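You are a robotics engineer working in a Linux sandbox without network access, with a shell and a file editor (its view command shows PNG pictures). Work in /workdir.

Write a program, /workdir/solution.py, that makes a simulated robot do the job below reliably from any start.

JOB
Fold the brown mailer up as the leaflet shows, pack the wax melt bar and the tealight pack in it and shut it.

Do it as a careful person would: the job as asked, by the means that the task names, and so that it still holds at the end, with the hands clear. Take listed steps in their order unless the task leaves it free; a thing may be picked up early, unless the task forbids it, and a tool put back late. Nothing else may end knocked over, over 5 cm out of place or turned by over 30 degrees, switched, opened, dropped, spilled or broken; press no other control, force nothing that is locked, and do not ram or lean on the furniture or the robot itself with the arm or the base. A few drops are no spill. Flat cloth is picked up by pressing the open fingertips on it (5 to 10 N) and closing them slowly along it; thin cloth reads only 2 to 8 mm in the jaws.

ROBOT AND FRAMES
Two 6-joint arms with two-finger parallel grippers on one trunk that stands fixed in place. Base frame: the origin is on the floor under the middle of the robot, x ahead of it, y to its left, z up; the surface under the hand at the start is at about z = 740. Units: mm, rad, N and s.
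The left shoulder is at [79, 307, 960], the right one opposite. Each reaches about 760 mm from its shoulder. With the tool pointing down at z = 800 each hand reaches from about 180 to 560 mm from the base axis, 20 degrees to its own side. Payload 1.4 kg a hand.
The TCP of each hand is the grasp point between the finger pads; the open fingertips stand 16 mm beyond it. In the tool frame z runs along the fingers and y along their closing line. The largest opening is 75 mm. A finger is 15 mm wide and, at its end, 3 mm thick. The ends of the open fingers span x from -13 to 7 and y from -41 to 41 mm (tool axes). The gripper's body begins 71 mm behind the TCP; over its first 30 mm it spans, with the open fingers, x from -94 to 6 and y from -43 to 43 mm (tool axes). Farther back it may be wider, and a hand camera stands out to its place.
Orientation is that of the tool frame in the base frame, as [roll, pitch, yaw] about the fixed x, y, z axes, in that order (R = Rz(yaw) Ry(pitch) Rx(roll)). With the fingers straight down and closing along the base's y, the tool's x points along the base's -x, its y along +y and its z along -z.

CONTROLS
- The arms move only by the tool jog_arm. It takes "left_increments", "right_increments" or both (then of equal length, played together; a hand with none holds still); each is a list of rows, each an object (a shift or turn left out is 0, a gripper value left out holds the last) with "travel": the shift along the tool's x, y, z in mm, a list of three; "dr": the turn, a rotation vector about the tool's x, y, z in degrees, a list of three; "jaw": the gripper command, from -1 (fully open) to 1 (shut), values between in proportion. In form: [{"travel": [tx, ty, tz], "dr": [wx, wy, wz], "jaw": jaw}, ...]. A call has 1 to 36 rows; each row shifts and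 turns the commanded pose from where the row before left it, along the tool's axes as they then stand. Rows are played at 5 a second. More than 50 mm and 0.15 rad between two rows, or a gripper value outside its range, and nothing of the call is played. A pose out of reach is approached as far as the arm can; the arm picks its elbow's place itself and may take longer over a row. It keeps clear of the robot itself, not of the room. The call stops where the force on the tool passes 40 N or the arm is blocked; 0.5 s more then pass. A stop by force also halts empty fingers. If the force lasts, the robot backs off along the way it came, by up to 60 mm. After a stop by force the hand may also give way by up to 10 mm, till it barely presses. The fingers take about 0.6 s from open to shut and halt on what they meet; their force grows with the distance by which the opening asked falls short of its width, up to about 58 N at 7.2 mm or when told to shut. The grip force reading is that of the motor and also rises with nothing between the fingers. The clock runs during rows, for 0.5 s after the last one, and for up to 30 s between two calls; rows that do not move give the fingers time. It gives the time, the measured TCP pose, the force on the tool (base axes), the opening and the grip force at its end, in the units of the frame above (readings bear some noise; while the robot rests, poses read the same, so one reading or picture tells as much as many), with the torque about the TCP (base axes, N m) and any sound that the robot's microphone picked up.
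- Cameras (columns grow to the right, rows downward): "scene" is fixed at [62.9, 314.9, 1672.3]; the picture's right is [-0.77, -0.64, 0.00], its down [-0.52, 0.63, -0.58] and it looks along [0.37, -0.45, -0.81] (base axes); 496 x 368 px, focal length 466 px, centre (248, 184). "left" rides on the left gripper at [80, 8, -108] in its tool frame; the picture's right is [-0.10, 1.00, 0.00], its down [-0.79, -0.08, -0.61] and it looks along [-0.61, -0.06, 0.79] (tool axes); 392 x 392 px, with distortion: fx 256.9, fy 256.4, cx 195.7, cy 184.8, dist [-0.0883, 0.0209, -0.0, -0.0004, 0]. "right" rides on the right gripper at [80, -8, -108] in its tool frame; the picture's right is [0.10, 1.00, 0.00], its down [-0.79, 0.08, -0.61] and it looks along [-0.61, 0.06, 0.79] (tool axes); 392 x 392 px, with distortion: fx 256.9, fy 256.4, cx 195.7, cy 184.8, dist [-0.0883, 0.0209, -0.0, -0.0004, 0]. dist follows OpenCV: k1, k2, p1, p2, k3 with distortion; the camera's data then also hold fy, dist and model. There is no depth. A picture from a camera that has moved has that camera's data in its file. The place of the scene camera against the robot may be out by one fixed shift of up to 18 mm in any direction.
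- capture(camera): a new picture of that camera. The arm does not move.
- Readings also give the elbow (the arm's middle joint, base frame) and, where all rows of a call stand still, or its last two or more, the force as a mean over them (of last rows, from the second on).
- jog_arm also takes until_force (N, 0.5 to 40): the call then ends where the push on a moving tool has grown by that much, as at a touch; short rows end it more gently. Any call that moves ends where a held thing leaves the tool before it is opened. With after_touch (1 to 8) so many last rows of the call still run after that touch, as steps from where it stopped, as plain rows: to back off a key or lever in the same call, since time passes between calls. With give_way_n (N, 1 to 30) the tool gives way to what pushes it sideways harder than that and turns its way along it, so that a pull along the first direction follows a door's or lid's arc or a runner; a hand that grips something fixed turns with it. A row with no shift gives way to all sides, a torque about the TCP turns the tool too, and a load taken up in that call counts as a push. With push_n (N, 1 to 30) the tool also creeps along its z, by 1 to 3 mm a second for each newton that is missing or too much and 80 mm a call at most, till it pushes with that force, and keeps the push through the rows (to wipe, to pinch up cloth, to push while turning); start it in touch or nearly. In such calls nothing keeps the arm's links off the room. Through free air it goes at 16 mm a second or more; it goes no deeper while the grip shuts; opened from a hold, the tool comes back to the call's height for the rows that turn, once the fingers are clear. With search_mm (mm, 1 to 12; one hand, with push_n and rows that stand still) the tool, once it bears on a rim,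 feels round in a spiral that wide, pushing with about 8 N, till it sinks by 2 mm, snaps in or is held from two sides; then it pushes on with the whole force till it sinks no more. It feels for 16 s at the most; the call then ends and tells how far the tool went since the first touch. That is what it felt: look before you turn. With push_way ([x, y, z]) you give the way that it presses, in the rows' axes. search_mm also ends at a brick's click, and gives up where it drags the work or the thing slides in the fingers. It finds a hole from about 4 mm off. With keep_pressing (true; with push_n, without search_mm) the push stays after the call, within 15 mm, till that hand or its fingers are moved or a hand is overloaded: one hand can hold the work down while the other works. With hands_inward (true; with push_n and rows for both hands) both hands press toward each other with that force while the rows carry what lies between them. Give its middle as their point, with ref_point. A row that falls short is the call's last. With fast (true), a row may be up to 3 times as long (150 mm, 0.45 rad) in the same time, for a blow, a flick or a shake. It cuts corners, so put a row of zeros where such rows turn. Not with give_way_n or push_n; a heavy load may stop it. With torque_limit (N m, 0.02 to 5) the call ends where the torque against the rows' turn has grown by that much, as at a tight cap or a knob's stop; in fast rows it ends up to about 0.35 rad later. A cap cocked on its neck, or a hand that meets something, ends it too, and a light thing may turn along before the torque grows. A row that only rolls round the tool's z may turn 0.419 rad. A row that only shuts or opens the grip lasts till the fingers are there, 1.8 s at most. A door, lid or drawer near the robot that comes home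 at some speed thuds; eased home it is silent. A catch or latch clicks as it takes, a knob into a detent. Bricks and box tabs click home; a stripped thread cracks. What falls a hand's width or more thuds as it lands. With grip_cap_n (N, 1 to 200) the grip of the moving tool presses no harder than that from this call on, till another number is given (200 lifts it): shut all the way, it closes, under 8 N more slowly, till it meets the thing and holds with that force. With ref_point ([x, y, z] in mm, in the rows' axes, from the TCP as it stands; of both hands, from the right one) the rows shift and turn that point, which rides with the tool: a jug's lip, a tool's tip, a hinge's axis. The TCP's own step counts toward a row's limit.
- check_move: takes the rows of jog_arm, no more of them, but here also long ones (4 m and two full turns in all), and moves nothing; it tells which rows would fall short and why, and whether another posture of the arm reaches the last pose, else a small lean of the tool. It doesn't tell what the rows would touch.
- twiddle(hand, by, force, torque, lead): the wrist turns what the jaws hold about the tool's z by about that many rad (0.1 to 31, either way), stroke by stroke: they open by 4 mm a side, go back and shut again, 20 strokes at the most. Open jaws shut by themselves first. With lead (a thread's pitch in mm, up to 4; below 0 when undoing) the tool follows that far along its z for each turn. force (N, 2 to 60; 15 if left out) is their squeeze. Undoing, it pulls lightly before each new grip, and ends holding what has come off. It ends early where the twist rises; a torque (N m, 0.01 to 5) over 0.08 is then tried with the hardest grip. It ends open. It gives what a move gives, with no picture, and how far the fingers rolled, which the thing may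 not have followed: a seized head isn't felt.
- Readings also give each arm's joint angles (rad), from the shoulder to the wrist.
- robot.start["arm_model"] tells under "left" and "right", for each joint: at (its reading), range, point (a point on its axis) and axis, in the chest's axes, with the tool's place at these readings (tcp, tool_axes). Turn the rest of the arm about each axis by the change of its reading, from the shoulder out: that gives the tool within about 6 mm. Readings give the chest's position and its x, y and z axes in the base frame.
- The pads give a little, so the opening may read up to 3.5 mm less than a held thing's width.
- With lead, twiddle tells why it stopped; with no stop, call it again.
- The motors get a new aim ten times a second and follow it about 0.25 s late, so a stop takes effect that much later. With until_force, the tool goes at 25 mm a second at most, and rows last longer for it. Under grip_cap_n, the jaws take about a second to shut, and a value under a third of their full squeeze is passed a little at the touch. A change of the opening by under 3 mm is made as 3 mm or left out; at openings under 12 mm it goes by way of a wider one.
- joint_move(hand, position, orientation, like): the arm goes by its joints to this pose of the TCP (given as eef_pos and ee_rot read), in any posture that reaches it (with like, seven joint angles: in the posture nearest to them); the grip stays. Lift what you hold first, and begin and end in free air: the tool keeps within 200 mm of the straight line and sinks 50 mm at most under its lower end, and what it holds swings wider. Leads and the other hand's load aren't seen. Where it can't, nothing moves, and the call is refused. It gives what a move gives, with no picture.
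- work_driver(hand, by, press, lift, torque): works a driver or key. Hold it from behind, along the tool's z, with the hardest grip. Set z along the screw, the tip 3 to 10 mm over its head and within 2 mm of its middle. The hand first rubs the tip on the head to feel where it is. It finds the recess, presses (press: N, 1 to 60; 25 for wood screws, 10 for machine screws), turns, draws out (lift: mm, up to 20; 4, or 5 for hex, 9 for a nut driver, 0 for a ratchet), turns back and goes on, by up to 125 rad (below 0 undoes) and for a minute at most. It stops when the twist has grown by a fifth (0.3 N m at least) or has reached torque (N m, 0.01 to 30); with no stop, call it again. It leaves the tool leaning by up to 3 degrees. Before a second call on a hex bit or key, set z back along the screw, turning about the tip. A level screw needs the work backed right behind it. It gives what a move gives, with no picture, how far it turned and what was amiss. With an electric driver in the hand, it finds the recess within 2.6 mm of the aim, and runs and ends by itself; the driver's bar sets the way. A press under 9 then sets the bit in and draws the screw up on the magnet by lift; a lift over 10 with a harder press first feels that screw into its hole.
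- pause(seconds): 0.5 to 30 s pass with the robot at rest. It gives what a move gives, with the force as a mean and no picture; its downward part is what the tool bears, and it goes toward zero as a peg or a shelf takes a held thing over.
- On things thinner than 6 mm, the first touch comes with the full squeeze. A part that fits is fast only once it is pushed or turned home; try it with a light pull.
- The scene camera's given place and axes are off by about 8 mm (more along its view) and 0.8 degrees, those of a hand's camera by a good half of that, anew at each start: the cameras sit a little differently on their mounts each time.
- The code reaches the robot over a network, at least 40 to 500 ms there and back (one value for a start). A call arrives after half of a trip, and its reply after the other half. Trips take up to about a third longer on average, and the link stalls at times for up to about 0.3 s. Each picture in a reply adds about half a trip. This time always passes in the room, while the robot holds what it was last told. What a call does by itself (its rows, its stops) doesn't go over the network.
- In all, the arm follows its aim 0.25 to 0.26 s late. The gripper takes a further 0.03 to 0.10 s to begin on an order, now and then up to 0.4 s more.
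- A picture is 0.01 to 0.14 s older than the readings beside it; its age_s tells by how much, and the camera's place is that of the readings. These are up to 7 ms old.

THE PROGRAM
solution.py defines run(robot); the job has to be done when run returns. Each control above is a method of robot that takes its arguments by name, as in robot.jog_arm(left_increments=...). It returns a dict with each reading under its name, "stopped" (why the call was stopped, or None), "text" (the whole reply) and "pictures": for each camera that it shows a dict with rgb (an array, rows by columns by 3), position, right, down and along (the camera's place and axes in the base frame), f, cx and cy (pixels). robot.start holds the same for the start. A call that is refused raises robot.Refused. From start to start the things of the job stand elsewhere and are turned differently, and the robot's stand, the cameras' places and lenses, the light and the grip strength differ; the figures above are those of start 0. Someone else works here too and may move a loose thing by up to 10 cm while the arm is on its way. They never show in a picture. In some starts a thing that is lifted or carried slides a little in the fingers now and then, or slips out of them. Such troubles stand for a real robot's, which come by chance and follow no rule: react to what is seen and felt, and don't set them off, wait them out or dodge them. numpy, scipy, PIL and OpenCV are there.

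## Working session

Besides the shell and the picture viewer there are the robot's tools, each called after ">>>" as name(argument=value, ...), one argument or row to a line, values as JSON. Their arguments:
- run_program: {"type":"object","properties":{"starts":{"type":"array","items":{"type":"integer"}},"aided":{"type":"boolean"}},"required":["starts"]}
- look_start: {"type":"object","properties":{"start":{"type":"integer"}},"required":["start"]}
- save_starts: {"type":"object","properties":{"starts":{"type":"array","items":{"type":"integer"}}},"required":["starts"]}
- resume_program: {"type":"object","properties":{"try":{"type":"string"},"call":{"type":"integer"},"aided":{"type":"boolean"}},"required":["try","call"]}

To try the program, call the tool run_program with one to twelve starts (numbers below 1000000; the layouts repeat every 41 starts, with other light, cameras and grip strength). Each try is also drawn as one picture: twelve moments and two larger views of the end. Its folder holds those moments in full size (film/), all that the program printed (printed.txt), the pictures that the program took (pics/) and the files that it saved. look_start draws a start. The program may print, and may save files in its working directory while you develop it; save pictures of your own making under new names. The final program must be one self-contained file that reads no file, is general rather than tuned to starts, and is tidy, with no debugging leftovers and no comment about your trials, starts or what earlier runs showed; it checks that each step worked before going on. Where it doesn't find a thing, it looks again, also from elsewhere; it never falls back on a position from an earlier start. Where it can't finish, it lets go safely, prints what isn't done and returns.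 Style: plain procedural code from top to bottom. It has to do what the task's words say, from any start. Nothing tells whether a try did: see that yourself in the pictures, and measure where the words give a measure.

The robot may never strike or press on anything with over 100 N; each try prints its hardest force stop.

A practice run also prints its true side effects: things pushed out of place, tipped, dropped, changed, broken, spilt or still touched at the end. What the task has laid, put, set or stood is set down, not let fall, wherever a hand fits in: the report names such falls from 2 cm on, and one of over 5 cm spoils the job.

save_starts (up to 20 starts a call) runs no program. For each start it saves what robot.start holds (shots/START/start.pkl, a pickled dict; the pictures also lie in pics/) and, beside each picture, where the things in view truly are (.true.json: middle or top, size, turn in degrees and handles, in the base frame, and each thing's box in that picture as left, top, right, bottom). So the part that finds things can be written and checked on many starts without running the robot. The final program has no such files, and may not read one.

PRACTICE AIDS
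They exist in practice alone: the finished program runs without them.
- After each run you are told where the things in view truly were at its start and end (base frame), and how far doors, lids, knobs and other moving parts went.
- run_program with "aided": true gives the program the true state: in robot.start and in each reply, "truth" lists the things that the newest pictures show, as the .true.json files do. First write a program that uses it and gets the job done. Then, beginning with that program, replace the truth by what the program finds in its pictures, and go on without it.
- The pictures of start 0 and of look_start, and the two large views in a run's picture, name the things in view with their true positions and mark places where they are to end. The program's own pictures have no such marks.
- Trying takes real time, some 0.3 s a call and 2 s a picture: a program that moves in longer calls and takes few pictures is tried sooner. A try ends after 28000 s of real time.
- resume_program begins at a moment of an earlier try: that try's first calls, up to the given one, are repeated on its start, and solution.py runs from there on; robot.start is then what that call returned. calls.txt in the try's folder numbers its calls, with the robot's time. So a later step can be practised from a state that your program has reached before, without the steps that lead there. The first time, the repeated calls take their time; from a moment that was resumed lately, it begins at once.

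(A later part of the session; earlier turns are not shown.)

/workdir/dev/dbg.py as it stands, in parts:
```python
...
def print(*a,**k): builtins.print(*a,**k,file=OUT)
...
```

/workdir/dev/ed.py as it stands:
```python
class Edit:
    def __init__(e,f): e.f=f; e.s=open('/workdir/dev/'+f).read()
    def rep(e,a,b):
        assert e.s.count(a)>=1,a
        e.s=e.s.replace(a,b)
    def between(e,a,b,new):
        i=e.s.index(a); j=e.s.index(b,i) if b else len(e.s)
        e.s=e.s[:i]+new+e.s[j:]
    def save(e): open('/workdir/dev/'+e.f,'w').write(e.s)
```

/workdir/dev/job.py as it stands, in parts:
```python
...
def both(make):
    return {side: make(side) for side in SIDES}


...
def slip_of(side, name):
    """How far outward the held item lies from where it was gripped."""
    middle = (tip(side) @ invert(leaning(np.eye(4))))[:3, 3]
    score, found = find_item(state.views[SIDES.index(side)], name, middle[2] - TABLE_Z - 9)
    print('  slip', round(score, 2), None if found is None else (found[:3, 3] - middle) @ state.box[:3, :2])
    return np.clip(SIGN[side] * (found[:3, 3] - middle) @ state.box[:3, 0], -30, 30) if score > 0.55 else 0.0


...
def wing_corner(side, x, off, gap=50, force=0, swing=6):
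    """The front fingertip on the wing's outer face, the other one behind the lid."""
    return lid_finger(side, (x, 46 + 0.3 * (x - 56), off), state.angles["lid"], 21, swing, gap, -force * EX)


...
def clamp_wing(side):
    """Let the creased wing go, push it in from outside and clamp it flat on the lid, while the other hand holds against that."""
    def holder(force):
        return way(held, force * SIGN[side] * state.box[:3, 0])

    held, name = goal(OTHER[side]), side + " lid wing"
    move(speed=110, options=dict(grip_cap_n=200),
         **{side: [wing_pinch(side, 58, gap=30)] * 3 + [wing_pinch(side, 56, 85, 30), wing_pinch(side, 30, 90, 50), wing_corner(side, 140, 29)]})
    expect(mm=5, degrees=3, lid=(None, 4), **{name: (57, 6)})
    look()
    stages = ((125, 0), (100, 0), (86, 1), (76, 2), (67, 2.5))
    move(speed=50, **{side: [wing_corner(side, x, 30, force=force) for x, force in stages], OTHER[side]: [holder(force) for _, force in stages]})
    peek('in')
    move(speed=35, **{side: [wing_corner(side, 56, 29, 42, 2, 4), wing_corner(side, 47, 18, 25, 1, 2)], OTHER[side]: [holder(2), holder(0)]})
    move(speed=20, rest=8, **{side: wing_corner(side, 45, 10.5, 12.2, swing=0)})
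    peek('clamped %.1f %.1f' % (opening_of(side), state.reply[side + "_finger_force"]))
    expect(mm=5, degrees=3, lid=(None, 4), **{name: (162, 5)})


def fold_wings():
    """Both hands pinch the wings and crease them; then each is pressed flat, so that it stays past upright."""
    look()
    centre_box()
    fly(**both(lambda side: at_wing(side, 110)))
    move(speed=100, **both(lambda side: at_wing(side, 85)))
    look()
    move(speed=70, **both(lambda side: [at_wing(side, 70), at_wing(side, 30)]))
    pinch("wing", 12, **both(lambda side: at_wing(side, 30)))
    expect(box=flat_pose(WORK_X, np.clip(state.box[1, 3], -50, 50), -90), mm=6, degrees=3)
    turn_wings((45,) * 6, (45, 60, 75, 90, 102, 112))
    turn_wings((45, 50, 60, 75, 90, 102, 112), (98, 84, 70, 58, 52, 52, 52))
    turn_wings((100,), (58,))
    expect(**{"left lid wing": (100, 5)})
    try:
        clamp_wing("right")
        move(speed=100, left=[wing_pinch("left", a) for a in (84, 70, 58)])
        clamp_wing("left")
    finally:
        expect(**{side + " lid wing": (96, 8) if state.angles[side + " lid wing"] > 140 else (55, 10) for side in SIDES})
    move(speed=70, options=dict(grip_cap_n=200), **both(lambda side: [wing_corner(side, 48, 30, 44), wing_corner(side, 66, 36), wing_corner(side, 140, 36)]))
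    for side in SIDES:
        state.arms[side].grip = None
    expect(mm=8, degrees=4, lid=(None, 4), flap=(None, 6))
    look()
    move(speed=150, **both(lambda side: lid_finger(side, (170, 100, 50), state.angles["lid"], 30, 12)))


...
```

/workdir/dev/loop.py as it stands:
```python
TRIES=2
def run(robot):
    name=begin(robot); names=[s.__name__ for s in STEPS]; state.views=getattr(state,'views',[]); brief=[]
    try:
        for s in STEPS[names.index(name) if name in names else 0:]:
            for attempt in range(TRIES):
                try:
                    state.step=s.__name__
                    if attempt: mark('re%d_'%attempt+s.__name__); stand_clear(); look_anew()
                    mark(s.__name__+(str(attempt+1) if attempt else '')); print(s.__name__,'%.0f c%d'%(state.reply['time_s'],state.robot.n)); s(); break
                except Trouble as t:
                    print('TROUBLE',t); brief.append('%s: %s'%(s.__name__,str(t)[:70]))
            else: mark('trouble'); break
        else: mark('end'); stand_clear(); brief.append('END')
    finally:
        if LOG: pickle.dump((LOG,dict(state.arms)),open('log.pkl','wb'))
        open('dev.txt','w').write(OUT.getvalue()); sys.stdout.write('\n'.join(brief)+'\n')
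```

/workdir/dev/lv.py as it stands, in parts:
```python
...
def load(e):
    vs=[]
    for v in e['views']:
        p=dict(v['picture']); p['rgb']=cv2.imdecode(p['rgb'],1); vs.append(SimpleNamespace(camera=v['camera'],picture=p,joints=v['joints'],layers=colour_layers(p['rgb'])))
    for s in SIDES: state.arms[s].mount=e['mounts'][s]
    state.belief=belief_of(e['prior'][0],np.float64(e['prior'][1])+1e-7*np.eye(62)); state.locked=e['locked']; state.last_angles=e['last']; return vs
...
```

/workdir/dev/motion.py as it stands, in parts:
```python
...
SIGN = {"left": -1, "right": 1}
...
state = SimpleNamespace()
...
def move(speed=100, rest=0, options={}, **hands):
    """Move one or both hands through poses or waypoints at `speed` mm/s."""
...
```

```bash
cd /workdir/runs; for r in 07[0-9]*; do echo "== $r"; grep -v "^IK\|^$" $r/printed.txt 2>/dev/null | cut -c1-170 | tail -9; done | tail -110
```

```text
== 070_start35
 r goal [133.9  19.7 155.4] err [3.3 7.1 0.3] felt [ 1.3 -4.3  2.2] [445 -61 741 y-87 t0] 
in l goal [-67.5  59.7 126. ] err [-13.2   2.2  -2.8] felt [ 4.9  1.2 -2.8] [420 -63 742 y-88 t0] bw=91 l=-12
 r goal [ 67.5  59.7 126. ] err [ 12.8   2.4 -13. ] felt [-3.5 -0.4 -1.3] [420 -63 742 y-88 t0] 
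20 l goal [-64.6  19.3 115. ] err [-6.3  7.5  3.2] felt [ 4.5  2.1 -3.1] [399 -63 741 y-88 t0] liw=90 lt=89 l=18
 r goal [ 64.6  19.3 115. ] err [6.4 7.  0.9] felt [-2.4 -0.6 -0.7] [399 -63 741 y-88 t0] 
52 l goal [-62.4  -1.6  89.4] err [ 5.3 28.  56.4] felt [ 1.1 -1.5 -5.3] [398 -63 742 y-88 t0] llw=33 lt=96 l=27 riw=91 rlw=37 rt=88
 r goal [62.4 -1.6 89.4] err [ 5.1 25.1 45.9] felt [-3.3 -0.7 -7.9] [398 -63 742 y-88 t0] 
out l goal [-138.7    2.9   96.1] err [-3.3  3.5 -2.3] felt [-2.1 -3.2  1.9] [398 -63 742 y-88 t0] liw=84 llw=44 l=6 rlw=42
 r goal [138.6   2.9  96.1] err [ 4.2  1.9 -0.3] felt [ 0.4 -1.7  0.7] [398 -63 742 y-88 t0] 
== 071_start35
 r goal [ 66.   45.  129.5] err [-9.7  3.5  8.3] felt [-1.9 -0.8 -1.8] [470 -66 741 y-82 t0] 
10 l goal [-66.1  11.8 116.4] err [13.2 10.7 15.6] felt [ 1.4  0.5 -1. ] [470 -66 741 y-82 t0] llw=40 l=-20 rlw=44
 r goal [ 66.1  11.8 116.4] err [-11.7   8.2   7.3] felt [-1.6  0.5 -2.6] [470 -66 741 y-82 t0] 
30 l goal [-66.1  -3.5  99.7] err [14.6 11.8 25. ] felt [ 3.1  1.8 -2.4] [470 -66 741 y-82 t0] 
 r goal [66.1 -3.5 99.7] err [-10.6   5.7  13.3] felt [-2.3  1.4 -2.9] [470 -66 741 y-82 t0] 
52 l goal [-66.1 -12.7  76.5] err [13.4  5.1 24.5] felt [ 1.6  0.7 -0.9] [470 -66 741 y-82 t0] 
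 r goal [ 66.1 -12.7  76.5] err [-10.6   1.2  16.1] felt [-3.3  3.3 -3.1] [470 -66 741 y-82 t0] 
out l goal [-140.   -26.5  103.8] err [-0.4  6.1  5.9] felt [-3.6 -5.   0.8] [470 -66 741 y-82 t0] 
 r goal [140.  -26.5 103.8] err [4.8 9.7 7.9] felt [ 0.7 -4.2  0.3] [470 -66 741 y-82 t0] 
== 072_start35
 r goal [ 67.4  36.4 132.9] err [4.8 5.7 2.6] felt [-2.4 -2.2 -0. ] [450 -62 742 y-85 t0] 
50 l goal [-66.6  34.3 133.8] err [-1.9  4.8  1.5] felt [ 1.1 -2.4  1.1] [452 -62 742 y-84 t1] llw=86 rlw=92
 r goal [ 66.6  34.3 133.8] err [2.7 7.2 3.7] felt [-1.7 -2.9  0.7] [452 -62 742 y-84 t1] 
38 l goal [-66.1  32.3 134.6] err [2.5 5.3 7.9] felt [ 1.7 -1.  -0.7] [456 -63 741 y-84 t0] llw=97 l=-20 rlw=104
 r goal [ 66.1  32.3 134.6] err [-1.9  3.4  4.5] felt [-1.4 -1.9 -0.4] [456 -63 741 y-84 t0] 
25 l goal [-66.2  30.9 135.1] err [ 6.3  7.7 12.6] felt [-0.1 -1.9 -0.1] [456 -63 744 y-84 t3] llw=104 l=-23 rlw=108
 r goal [ 66.2  30.9 135.1] err [-3.5  8.8  5.8] felt [-0.8 -2.5  0.1] [456 -63 744 y-84 t3] 
12 l goal [-67.2  30.2 135.4] err [10.  10.5 14.2] felt [-1.  -1.9 -0.1] [466 -63 741 y-81 t0] llw=56 rlw=58
 r goal [ 67.2  30.2 135.4] err [-9.3  8.6  6.9] felt [ 0.6 -2.6  0.9] [466 -63 741 y-81 t0] 
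== 073_start35
 r goal [ 69.   59.7 123.6] err [ 0.8 -6.  -2.2] felt [-3.7 -1.6 -0.1] [469 -61 741 y-82 t0] 
10 l goal [-69.1  27.4 119.2] err [5.5 0.1 4.7] felt [ 3.   1.1 -1.5] [461 -55 748 y-80 t7] llw=131 l=-6 rlw=107
 r goal [ 69.1  27.4 119.2] err [ -3.8  -7.2 -10.4] felt [-0.8 -0.5  2.1] [461 -55 748 y-80 t7] 
30 l goal [-69.1  10.2 107.6] err [ 5.9 -0.4  8.8] felt [ 7.3  4.8 -5.2] [453 -55 748 y-83 t8] llw=136 l=11 rlw=106
 r goal [ 69.1  10.2 107.6] err [-4.3 -9.8 -7.2] felt [-0.3 -1.9  1.9] [453 -55 748 y-83 t8] 
52 l goal [-69.1  -3.   89. ] err [ 6.5 -0.5 14.4] felt [ 0.5 -0.8 -0.6] [448 -56 748 y-85 t7] bw=91 llw=138 l=33
 r goal [69.1 -3.  89. ] err [ -4.4 -13.2  -1.1] felt [-1.6 -0.5 -1. ] [448 -56 748 y-85 t7] 
out l goal [-143.1    4.1   98.9] err [-1.9  2.4  5.3] felt [-3.1 -4.2  0.7] [441 -49 741 y-74 t0] llw=80 l=9 rlw=63
 r goal [143.1   4.1  98.9] err [ 1.5 -5.2 -3.9] felt [-0.1 -2.5  0. ] [441 -49 741 y-74 t0] 
== 074_start35
in l goal [-56.4  61.9 122.8] err [-4.2  1.3  8.9] felt [ 4.4 -0.7 -2. ] [464 -64 743 y-76 t1] bw=90 fw=89 lbe=90 lfe=90 liw=99 llw=129 low=90 lt=80 l=-24 rbe=90 rfe=90 r
 r goal [ 56.3  61.6 122.8] err [ 9.9  0.1 -3.5] felt [-5.3 -0.9 -1.1] [464 -64 743 y-76 t1] 
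20 l goal [-52.3  67.5 120.6] err [-3.2  1.8  8.1] felt [ 1.6 -0.9 -0.4] [464 -54 741 y-80 t0] llw=155 l=-22 rlw=128 tf=26
 r goal [ 52.3  66.8 120.5] err [ 9.6 -2.  -5.2] felt [-2.8 -1.4  1.3] [464 -54 741 y-80 t0] 
clamp 7.1 l goal [-52.   71.6 118.9] err [-3.   1.7 10.7] felt [ 0.3 -0.4 -0.3] [467 -51 742 y-83 t0] llw=172 l=-16 rlw=172 tf=5
 r goal [ 52.2  70.3 119. ] err [11.5 -6.2 -1.7] felt [-2.3 -0.1  0. ] [467 -51 742 y-83 t0] 
out l goal [-133.5   62.6  122.5] err [-2.9 -1.3 -6.4] felt [-1.3 -1.   2.2] [470 -52 741 y-82 t0] llw=99 l=-21 rlw=98 tf=25
 r goal [132.9  66.3 121.8] err [ 3.7 -5.  -9.1] felt [ 0.4 -1.1  1. ] [470 -52 741 y-82 t0] 
later [470 -52 741 y-82 t0] 
== 075_start35
in l goal [-68.3  53.6 116. ] err [ 1.7 -8.1  1. ] felt [ 4.1  1.9 -1.6] [405 -39 741 y-86 t0] llw=53 l=-19
 r goal [ 68.3  53.6 116. ] err [-1.9 -6.8 -0.8] felt [-3.7  1.4 -0.9] [405 -39 741 y-86 t0] 
20 l goal [-56.3  62.  109.7] err [-3.5 -5.4  4.3] felt [ 3.5  1.  -0.7] [400 -38 741 y-88 t0] llw=26 l=-22 rlw=22
 r goal [ 56.3  62.  109.7] err [ 1.5 -3.5  7.9] felt [-3.7  0.9 -1.5] [400 -38 741 y-88 t0] 
STOP stopped in row 6 (left hand): the held thing left the tool; the commanded pose is now the measured one
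clamp 2.5 l goal [-62.2  62.7 114.5] err [ 0. -0. -0.] felt [-0.1 -0.1 -0.8] [400 -39 742 y-90 t0] llw=4 l=-18 rlw=-3
 r goal [ 59.1  57.9 118.2] err [0. 0. 0.] felt [-0.   0.  -0.8] [400 -39 742 y-90 t0] 
out l goal [-132.6   65.   132.3] err [ 0.3 -0.7 -2.8] felt [-1.5 -1.1  1. ] [400 -39 741 y-90 t0] llw=32 l=-20 rlw=17
 r goal [132.6  65.  132.3] err [-0.9  2.6  6.4] felt [ 1.1 -1.5 -1.1] [400 -39 741 y-90 t0] 
== 076_start3
== 076_start35
== 077_start35
 r goal [137.3  69.2 132.3] err [-0.4 -0.7  1.5] felt [-0.5 -0.8 -0.3] [407 -48 741 y-90 t0] 
in l goal [-69.6  63.  112.8] err [ 5.6 -2.2  7.1] felt [ 2.5  0.4 -2.5] [415 -50 741 y-90 t0] llw=109 l=-23 rlw=116
 r goal [ 69.6  63.  112.8] err [-4.9 -4.2 -1. ] felt [-2.2  0.7  0. ] [415 -50 741 y-90 t0] 
20 l goal [-56.3  62.  109.7] err [-1.5  1.8  3.7] felt [ 2.5 -1.  -1.3] [413 -53 742 y-88 t0] llw=140 l=-17 rlw=148
 r goal [ 56.3  62.  109.7] err [ 2.9 -0.   3.2] felt [-3.3 -0.1 -0.6] [413 -53 742 y-88 t0] 
clamp 4.2 l goal [-56.   66.2 108.1] err [-1.8  2.   3.4] felt [-0.6 -0.9  0.4] [411 -53 742 y-89 t0] llw=172 rlw=172
 r goal [ 56.   66.2 108.1] err [ 1.9 -1.4  4.2] felt [-1.7  0.7 -0.6] [411 -53 742 y-89 t0] 
out l goal [-132.6   65.   132.3] err [ 0.2 -3.7 -6.1] felt [-2.  -1.4  1.4] [412 -53 741 y-89 t0] llw=94 l=-19 rlw=94
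 r goal [132.6  65.  132.3] err [-0.9  0.6  5.4] felt [ 1.1 -0.3 -0.7] [412 -53 741 y-89 t0] 
== 078_start35
 r goal [  8.  -36.1  99.2] err [-1.   6.3  4.6] felt [-6.1  7.7 -9.7] [410 -53 741 y-88 t0] 
(55, 117) l goal [-12.    9.3 100.1] err [ 2.7 15.3  8.8] felt [ 1.4 -2.1 -3.8] [410 -53 741 y-88 t0] l=34 tf=124
 r goal [  8.  -40.   86.7] err [-1.5  7.5  6.7] felt [-5.4  7.2 -8.3] [410 -53 741 y-88 t0] 
(63, 115) l goal [-12.    4.8  93.9] err [ 4.2 17.5 11. ] felt [ 1.6 -1.9 -4.3] [409 -53 741 y-88 t0] l=39
 r goal [  8.  -43.5  73.9] err [-0.8  8.1  5.1] felt [-3.6  5.3 -5.3] [409 -53 741 y-88 t0] 
off l goal [-12.    3.3  91.4] err [3.1 5.6 3.3] felt [ 0.  -1.2 -2.2] [376 -53 741 y-86 t0] l=24 tf=73
pressed l goal [-12.   -3.6  68.5] err [-16.9  -5.3 -32.5] felt [ 0.8 -0.6 -4.2] [348 -54 741 y-81 t0] l=18
free l goal [-12.   -3.5 124.5] err [-1.7  0.4 -5.5] felt [-1.2 -1.   1.9] [347 -55 741 y-81 t0] 
later [347 -55 741 y-81 t0] 
== 079_start35
 r goal [  8.  -37.8  94.6] err [-1.1 -1.4 -0.9] felt [-5.3  7.9 -8.4] [409 -52 741 y-87 t0] 
(57, 117) l goal [-12.  -10.1 112.9] err [-0.4  0.6 -4. ] felt [ 1.2 -1.7 -4. ] [418 -52 741 y-84 t0] l=59 tf=107
 r goal [  8.  -40.   90.4] err [-2.1 -1.7  0.5] felt [-4.   7.2 -6.3] [418 -52 741 y-84 t0] 
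(65, 113) l goal [-12.  -16.2 103.8] err [-2.1 -2.6 -7. ] felt [ 0.8 -1.4 -3.9] [420 -51 741 y-83 t0] l=69 tf=104
 r goal [  8.  -44.5  85.8] err [-0.8  4.9  3.3] felt [-4.3  6.3 -6.1] [420 -51 741 y-83 t0] 
off l goal [-12.  -19.4  97.8] err [ -3.1  -8.5 -10.2] felt [ 0.  -0.6 -2.9] [414 -49 741 y-81 t0] l=75 tf=102
pressed l goal [-12.  -26.6  70.1] err [-7.5 -6.1 -9.6] felt [  2.2   0.8 -11. ] [413 -48 741 y-81 t0] l=92 tf=88
free l goal [-12.  -26.5 124.5] err [-0.2 -1.3 -3. ] felt [-1.1 -0.6  1. ] [413 -48 741 y-81 t0] 
later [413 -48 741 y-81 t0] 
```

```bash
cd /workdir/runs; cut -c1-200 095_start12/dev.txt | head -40; grep -h "packed\|slip" 092*/dev.txt; cd ../dev; python3 - <<'E'
import pickle,numpy as np,glob
for r in ('12','3','27','34'):
    m=pickle.load(open('/workdir/runs/092_start%s/marks.pkl'%r,'rb'))
    for k in m:
        if k in('pack_wax','crease_wings','fold_wings'):
            n,c,s,seen=pickle.loads(m[k]); b=seen['brown mailer']; a=np.radians(b['yaw']); R=np.array([[np.cos(a),np.sin(a)],[-np.sin(a),np.cos(a)]])
            print(r,k,[(n[:3],(R@(np.array(seen[n]['centre'][:2])-b['centre'][:2])).round(1).tolist(),round((seen[n]['yaw']-b['yaw']+90)%180-90)) for n in ('tealight pack','wax melt bar')])
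E
```

```text
fold_wings 623 c314
  L0 c316 q0.62 [406 8 y-89] back=89 flap=63 front=89 lbe=90 lfe=89 li=99 llw=13 lo=90 lt=80 lid=-36 rbe=90 rfe=90 ri=99 ro=90 rt=80
  L1 c320 q0.46 [406 8 y-89] 
    .wing [406 8 y-89] llw=51 rlw=106
    .wing [406 8 y-89] llw=113 lid=-39 rlw=51
    .wing [406 8 y-89] llw=102 rlw=56
  L2 c328 q0.62 [402 7 y-91] llw=100 lid=-37
    .in [406 1 y-89] rlw=126
    .clamped 11.5 1.8 [404 9 y-92 t2] llw=103 rlw=164
  L3 c335 q0.56 [405 19 y-94 t2] llw=58 | d[-2 -8 1]
    .in [405 19 y-94 t2] llw=124 lid=-34
    .clamped 12.2 2.3 [405 19 y-94 t2] llw=164 rlw=168
  L4 c342 q-0.15* [443 -85 y-94 t14] llw=90 lid=-44 rlw=119 | d[0 29 2] | lid~-29 llw~97 rlw~98
TROUBLE the mailer is not to be seen as it should be
IK left miss 0 lean 15 [-0.27, 0.87, 1.0, 1.5, 0.47, -1.38]
IK right miss 0 lean 9 [-0.23, 0.84, 1.11, 1.5, 0.45, -1.39]
  L5 c355 q0.57* [430 -92 y-102] lid=-29 rlw=100
fold_wings 715 c355
  L6 c357 q0.56 [430 -92 y-102] 
  L7 c360 q0.60 [430 -92 y-102] 
  L8 c369 q0.59 [408 -16 y-90] llw=82 lid=-33 | llw~92
STOP left hand out of reach, approached as far as the arm can: row 9 (row 9: the arm would meet the other arm; short by 10.0 mm and 0.087 rad)
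STOP left hand out of reach, approached as far as the arm can: row 1 (row 1: the arm would meet the other arm; short by 16.0 mm and 0.105 rad)
STOP left hand out of reach, approached as far as the arm can: row 1 (row 1: the arm would meet the other arm; short by 14.0 mm and 0.105 rad)
STOP left hand out of reach, approached as far as the arm can: row 1 (row 1: the arm would meet the other arm; short by 13.0 mm and 0.105 rad)
TROUBLE a move was stopped: left hand out of reach, approached as far as the arm can: row 1 (row 1: the arm would meet the other arm; short by 13.0 mm and 0.105 rad)
  slip 0.75 [ 3.4 -1.4]
  packed 0.94 [-6.9 -4.1]
  slip 0.72 [-0.8  0.9]
  packed 0.99 [ 5.9 -0.6]
  slip 0.73 [ 3.8 -0.3]
  packed 0.93 [-9.5 -2.4]
  slip 0.66 [3.4 0.8]
  packed 0.97 [7.1 1.7]
  slip 0.81 [6.9 1.1]
  packed 0.95 [-11.9  -0.8]
  slip 0.64 [ 7.  -0.3]
  packed 0.97 [-1.2  0.1]
  packed 0.0 [-360.   260.5]
  slip 0.75 [ 5.8 -0.8]
  packed 0.96 [-11.   -0.4]
  slip 0.66 [-2.2  0.2]
  packed 0.97 [8.6 4.8]
12 pack_wax [('tea', [0.9, -4.0], -1), ('wax', [-257.0, -52.5], -38)]
12 crease_wings [('tea', [0.9, -4.0], -1), ('wax', [-2.0, -2.0], -1)]
3 pack_wax [('tea', [-4.0, -0.9], -1), ('wax', [-269.4, -20.3], -26)]
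3 crease_wings [('tea', [-4.0, -0.9], -1), ('wax', [-9.0, -0.8], 0)]
27 pack_wax [('tea', [-2.0, -3.0], 1), ('wax', [-324.0, 125.0], 11)]
27 crease_wings [('tea', [-2.0, -3.0], 1), ('wax', [1.0, -0.0], 3)]
34 pack_wax [('tea', [-5.0, -1.9], 0), ('wax', [-260.6, -34.5], -26)]
34 crease_wings [('tea', [-5.0, -1.9], 0), ('wax', [1.1, 3.0], 0)]
```

```bash
cd /workdir/dev; cat lv.py; ls ../runs/095_start12 ../runs/095_start12/film ../runs/095_start12/pics | head -60; tail -50 ../runs/095_start12/calls.txt | cut -c1-150 | head -30
```

```text
exec(open('/workdir/dev/pv.py').read())
for f in ('see.py','track.py'): exec(open('/workdir/dev/'+f).read())
def report(*a): pass
def get(run):
    L,arms=pickle.load(open(glob.glob('/workdir/runs/%s*/log.pkl'%run)[0],'rb')); state.arms=arms; return L
def load(e):
    vs=[]
    for v in e['views']:
        p=dict(v['picture']); p['rgb']=cv2.imdecode(p['rgb'],1); vs.append(SimpleNamespace(camera=v['camera'],picture=p,joints=v['joints'],layers=colour_layers(p['rgb'])))
    for s in SIDES: state.arms[s].mount=e['mounts'][s]
    state.belief=belief_of(e['prior'][0],np.float64(e['prior'][1])+1e-7*np.eye(62)); state.locked=e['locked']; state.last_angles=e['last']; return vs
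def draw(view,values,s=1):
    e=edges_in_view(view.picture,invert(camera_pose(view,values))@panel_poses(values)); im=view.picture['rgb'][:,:,::-1].copy()
    for p,k in zip(e.spot,e.kind): cv2.circle(im,(int(p[0]+.5),int(p[1]+.5)),1,((0,255,0),(255,0,0),(255,0,255))[k],-1)
    im=im if view.camera!='scene' else im[:,52:444]
    return cv2.resize(im,None,fx=s,fy=s,interpolation=cv2.INTER_AREA)
if __name__=='__main__':
    L=get(sys.argv[1]); ims=[]
    for k in sys.argv[2:]:
        e=L[int(k)]
        ims+=[label(draw(v,e['mean'],.8),'%s %s'%(k,v.camera)) for v in load(e)[:2]]
    sheet(ims,4)
../runs/095_start12:
calls.txt
dev.txt
film
film.png
log.pkl
marks.pkl
pics
printed.txt
solution.py

../runs/095_start12/film:
00_618s.png
01_618s.png
02_652s.png
03_652s.png
04_682s.png
05_682s.png
06_716s.png
07_716s.png
08_756s.png
09_756s.png
10_762s.png
11_762s.png

../runs/095_start12/pics:
363_left.json
363_left.png
364_right.json
364_right.png
367_left.json
367_left.png
368_right.json
368_right.png
376_left.json
376_left.png
377_right.json
377_right.png
383_left.json
383_left.png
384_right.json
384_right.png
389_left.json
389_left.png
390_right.json
390_right.png
391_scene.json
391_scene.png
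402_left.json
402_left.png
403_right.json
403_right.png
404_scene.json
404_scene.png
405_left.json
405_left.png
406_right.json
406_right.png
408_left.json
408_left.png
324 645.8 s jog_arm
325 647.5 s jog_arm
326 652.1 s jog_arm
327 652.2 s capture
328 652.5 s capture
329 656.8 s jog_arm
330 658.3 s jog_arm
331 661.0 s jog_arm
332 663.5 s jog_arm
333 667.6 s jog_arm
334 667.7 s capture
335 668.0 s capture
336 672.9 s jog_arm
337 674.6 s jog_arm
338 677.3 s jog_arm
339 680.4 s jog_arm
340 680.5 s capture
341 680.8 s capture
342 682.2 s capture
343 695.0 s jog_arm
344 698.2 s jog_arm
345 699.5 s jog_arm
346 700.8 s jog_arm
347 704.2 s jog_arm
348 705.5 s jog_arm
349 706.3 s jog_arm
350 710.2 s jog_arm
351 711.1 s jog_arm
352 715.0 s jog_arm
353 715.2 s capture
```

```bash
cd /workdir/dev; python3 lv.py 095 3 4
```

```text
(no output)
```

View /workdir/v/m.png

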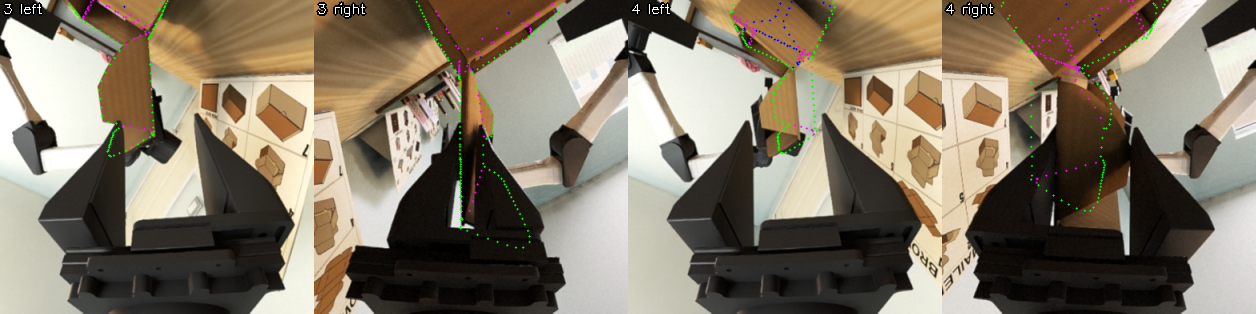

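View /workdir/runs/095_start12/film/04_682s.png

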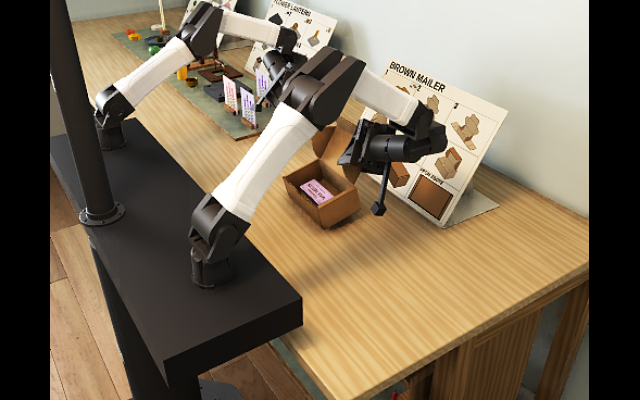

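```bash
cd /workdir/dev; python3 - <<'E'
from ed import Edit
e=Edit('job.py')
e.rep("""[wing_corner(side, 56, 29, 42, 2, 4), wing_corner(side, 47, 18, 25, 1, 2)]""","""[wing_corner(side, 58, 28, 38, 2, 4), wing_corner(side, 52, 18, 25, 1, 2)]""")
e.rep("""move(speed=20, rest=8, **{side: wing_corner(side, 45, 10.5, 12.2, swing=0)})""","""move(speed=20, rest=15, **{side: wing_corner(side, 50, 10.5, 12.2, swing=0)})""")
e.rep("""    move(speed=70, options=dict(grip_cap_n=200), **both(lambda side: [wing_corner(side, 48, 30, 44), wing_corner(side, 66, 36), wing_corner(side, 140, 36)]))
""","""    move(speed=30, options=dict(grip_cap_n=200), **both(lambda side: [wing_corner(side, *stage) for stage in ((52, 15, 20), (64, 18, 24), (82, 22, 32))]))
    move(speed=100, **both(lambda side: wing_corner(side, 140, 29)))
""")
e.rep("""return np.clip(SIGN[side] * (found[:3, 3] - middle) @ state.box[:3, 0], -30, 30) if""","""return np.clip(SIGN[side] * (found[:3, 3] - middle) @ state.box[:3, 0] - 2.5, -30, 30) if""")
e.save()
E
sed -i 's/^TRIES=2/TRIES=1/' loop.py; ./X 092_start12 crease_wings
```

```text
resume 092_start12 call 314
```

>>> resume_program(
  try="092_start12",
  call=314,
  aided=true,
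)

```text
start 12: the program ran to its end; ended at 715 s after 50 calls; force stops 0; side effects: order box lid is still touched; order box flap is still touched; picture: runs/096_start12/film.png
truly, at the start (base frame, mm): brown mailer middle [361.0, -154.0, 741.0], turned -60.0 degrees; wax melt bar middle [349.0, 264.0, 749.0], turned -127.0 degrees; brown mailer inside top [364.0, -152.0, 743.0], turned -60.0 degrees; tealight pack middle [375.0, -413.0, 749.0], turned -87.0 degrees; brown mailer left inner wall middle [268.0, 10.0, 741.0], turned to -0.0 degrees (shut 90.0, open 0.0); brown mailer left wall top middle [285.0, -19.0, 741.0], turned to -0.0 degrees (shut 90.0, open 0.0); brown mailer left outer wall middle [302.0, -50.0, 741.0], turned to -0.0 degrees (shut 90.0, open 0.0); brown mailer left back ear middle [379.0, -20.0, 741.0], turned to 0.0 degrees (shut 90.0, open 0.0); brown mailer left front ear middle [237.0, -101.0, 741.0], turned to -0.0 degrees (shut 90.0, open 0.0); brown mailer right front ear middle [343.0, -288.0, 741.0], turned to -0.0 degrees (shut 90.0, open 0.0); brown mailer front wall middle [289.0, -195.0, 741.0], turned to 0.0 degrees (shut 90.0, open 0.0); brown mailer left lid wing middle [454.0, 14.0, 741.0], turned to 0.0 degrees (shut 90.0, open 0.0); brown mailer right outer wall middle [420.0, -259.0, 741.0], turned to -0.0 degrees (shut 90.0, open 0.0); brown mailer right wall top middle [437.0, -289.0, 741.0], turned to -0.0 degrees (shut 90.0, open 0.0); brown mailer right inner wall middle [454.0, -318.0, 741.0], turned to -0.0 degrees (shut 90.0, open 0.0); brown mailer back wall middle [433.0, -113.0, 741.0], turned to -0.0 degrees (shut 90.0, open 0.0)
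truly, at the end (base frame, mm): brown mailer middle [452.0, 19.0, 741.0], turned -96.0 degrees; wax melt bar middle [445.0, 22.0, 771.0], turned 84.0 degrees; tealight pack middle [443.0, 19.0, 752.0], turned -97.0 degrees; brown mailer tuck flap middle [394.0, 24.0, 836.0], turned to 68.9 degrees (shut 90.0, open 0.0); brown mailer lid middle [459.0, 18.0, 829.0], turned to 59.3 degrees (shut 90.0, open 0.0); brown mailer left lid wing middle [455.0, 95.0, 809.0], turned to 90.7 degrees (shut 90.0, open 0.0); brown mailer front wall middle [400.0, 24.0, 773.0], turned to 89.5 degrees (shut 90.0, open 0.0); brown mailer left wall top middle [460.0, 103.0, 805.0], turned to 79.8 degrees (shut 90.0, open 0.0); brown mailer right lid wing middle [441.0, -54.0, 809.0], turned to 98.0 degrees (shut 90.0, open 0.0); brown mailer left inner wall middle [460.0, 100.0, 775.0], turned to 99.4 degrees (shut 90.0, open 0.0); brown mailer back wall middle [503.0, 14.0, 773.0], turned to 91.0 degrees (shut 90.0, open 0.0); brown mailer right wall top middle [444.0, -66.0, 805.0], turned to 79.9 degrees (shut 90.0, open 0.0); brown mailer left outer wall middle [460.0, 107.0, 773.0], turned to 89.6 degrees (shut 90.0, open 0.0); brown mailer left front ear middle [431.0, 106.0, 772.0], turned to 89.5 degrees (shut 90.0, open 0.0); brown mailer right inner wall middle [444.0, -62.0, 775.0], turned to 99.3 degrees (shut 90.0, open 0.0); brown mailer right outer wall middle [443.0, -69.0, 773.0], turned to 89.6 degrees (shut 90.0, open 0.0)
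truly, parts that move: brown mailer left inner wall turns from 90 (shut) to 0 (open) degrees: -0 at the start, -0 to 99.4 on the way, 99.4 at the end; brown mailer left wall top turns from 90 (shut) to 0 (open) degrees: -0 at the start, -0 to 79.9 on the way, 79.8 at the end; brown mailer left outer wall turns from 90 (shut) to 0 (open) degrees: -0 at the start, -0 to 89.6 on the way, 89.6 at the end; brown mailer left back ear turns from 90 (shut) to 0 (open) degrees: 0 at the start, 0 to 89.5 on the way, 89.5 at the end; brown mailer left front ear turns from 90 (shut) to 0 (open) degrees: -0 at the start, -0 to 89.5 on the way, 89.5 at the end; brown mailer right front ear turns from 90 (shut) to 0 (open) degrees: -0 at the start, -0 to 89.5 on the way, 89.5 at the end; brown mailer front wall turns from 90 (shut) to 0 (open) degrees: 0 at the start, 0 to 89.5 on the way, 89.5 at the end; brown mailer left lid wing turns from 90 (shut) to 0 (open) degrees: 0 at the start, 0 to 159.7 on the way, 90.7 at the end
shut_lid: the mailer is not to be seen as it should be
```

```bash
cd /workdir/runs; cut -c1-220 096_start12/dev.txt; cd ../dev; python3 lv.py 096 5 6 7 8
```

```text
fold_wings 623 c314
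  L0 c316 q0.62 [406 8 y-89] back=89 flap=63 front=89 lbe=90 lfe=89 li=99 llw=13 lo=90 lt=80 lid=-36 rbe=90 rfe=90 ri=99 ro=90 rt=80
  L1 c320 q0.45 [406 8 y-89] 
    .wing [406 8 y-89] llw=49 rlw=108
    .wing [406 8 y-89] llw=112 lid=-40 rlw=51
    .wing [406 8 y-89] llw=102 rlw=57
  L2 c328 q0.62 [402 6 y-90 t1] llw=99 lid=-37
    .in [407 1 y-89] rlw=125
    .clamped 11.5 2.4 [405 10 y-92 t1] llw=102 rlw=160
  L3 c335 q0.55 [406 17 y-94 t2] llw=58
    .in [406 17 y-94 t2] llw=119 lid=-34
    .clamped 11.5 0.1 [406 17 y-94 t2] llw=160 rlw=165
  L4 c342 q0.54 [406 17 y-94 t2] llw=91 rlw=98
shut_lid 687 c343
  L5 c346 q0.61 [407 14 y-95] 
  L6 c350 q0.35 [362 25 y-97] back=91 flap=67 lid=14 | d[24 -6 -0] | lid~26 flap~60
  L7 c354 q0.43 [388 33 y-104] flap=75 lid=50 | flap~99
 r goal [ 16.3 -35.2 107. ] err [-14.1  -3.7  15.5] felt [ -7.4   7.9 -11.5] [388 33 y-104] 
 l goal [ 6.5 22.2 96.4] err [ 0.2  1.5 -0.4] felt [ 1.5 -1.8 -2.8] [388 33 y-104] 
  L8 c357 q0.37 [403 34 y-106] lid=53 | flap~93
 r goal [  7.6 -47.7 107.4] err [-6.6  7.6 11.2] felt [-1.9  4.2 -5.5] [403 34 y-106] 
 l goal [ 4.2 15.2 99.8] err [ 0.4 -4.8  2.7] felt [-0.9 -2.1 -0.6] [403 34 y-106] 
  L9 c360 q0.34 [423 30 y-105] flap=72 | flap~86
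 r goal [  2.6 -53.7 107.8] err [-1.8 13.5  8.7] felt [-1.7  5.5 -6.2] [423 30 y-105] 
 l goal [ -0.1   9.7 100. ] err [ 0.4 -3.8  3.4] felt [-0.9 -2.2 -0.8] [423 30 y-105] 
  L10 c364 q-0.06* [452 19 y-96] flap=69 lid=59 | lid~45 flap~99
TROUBLE the mailer is not to be seen as it should be
```

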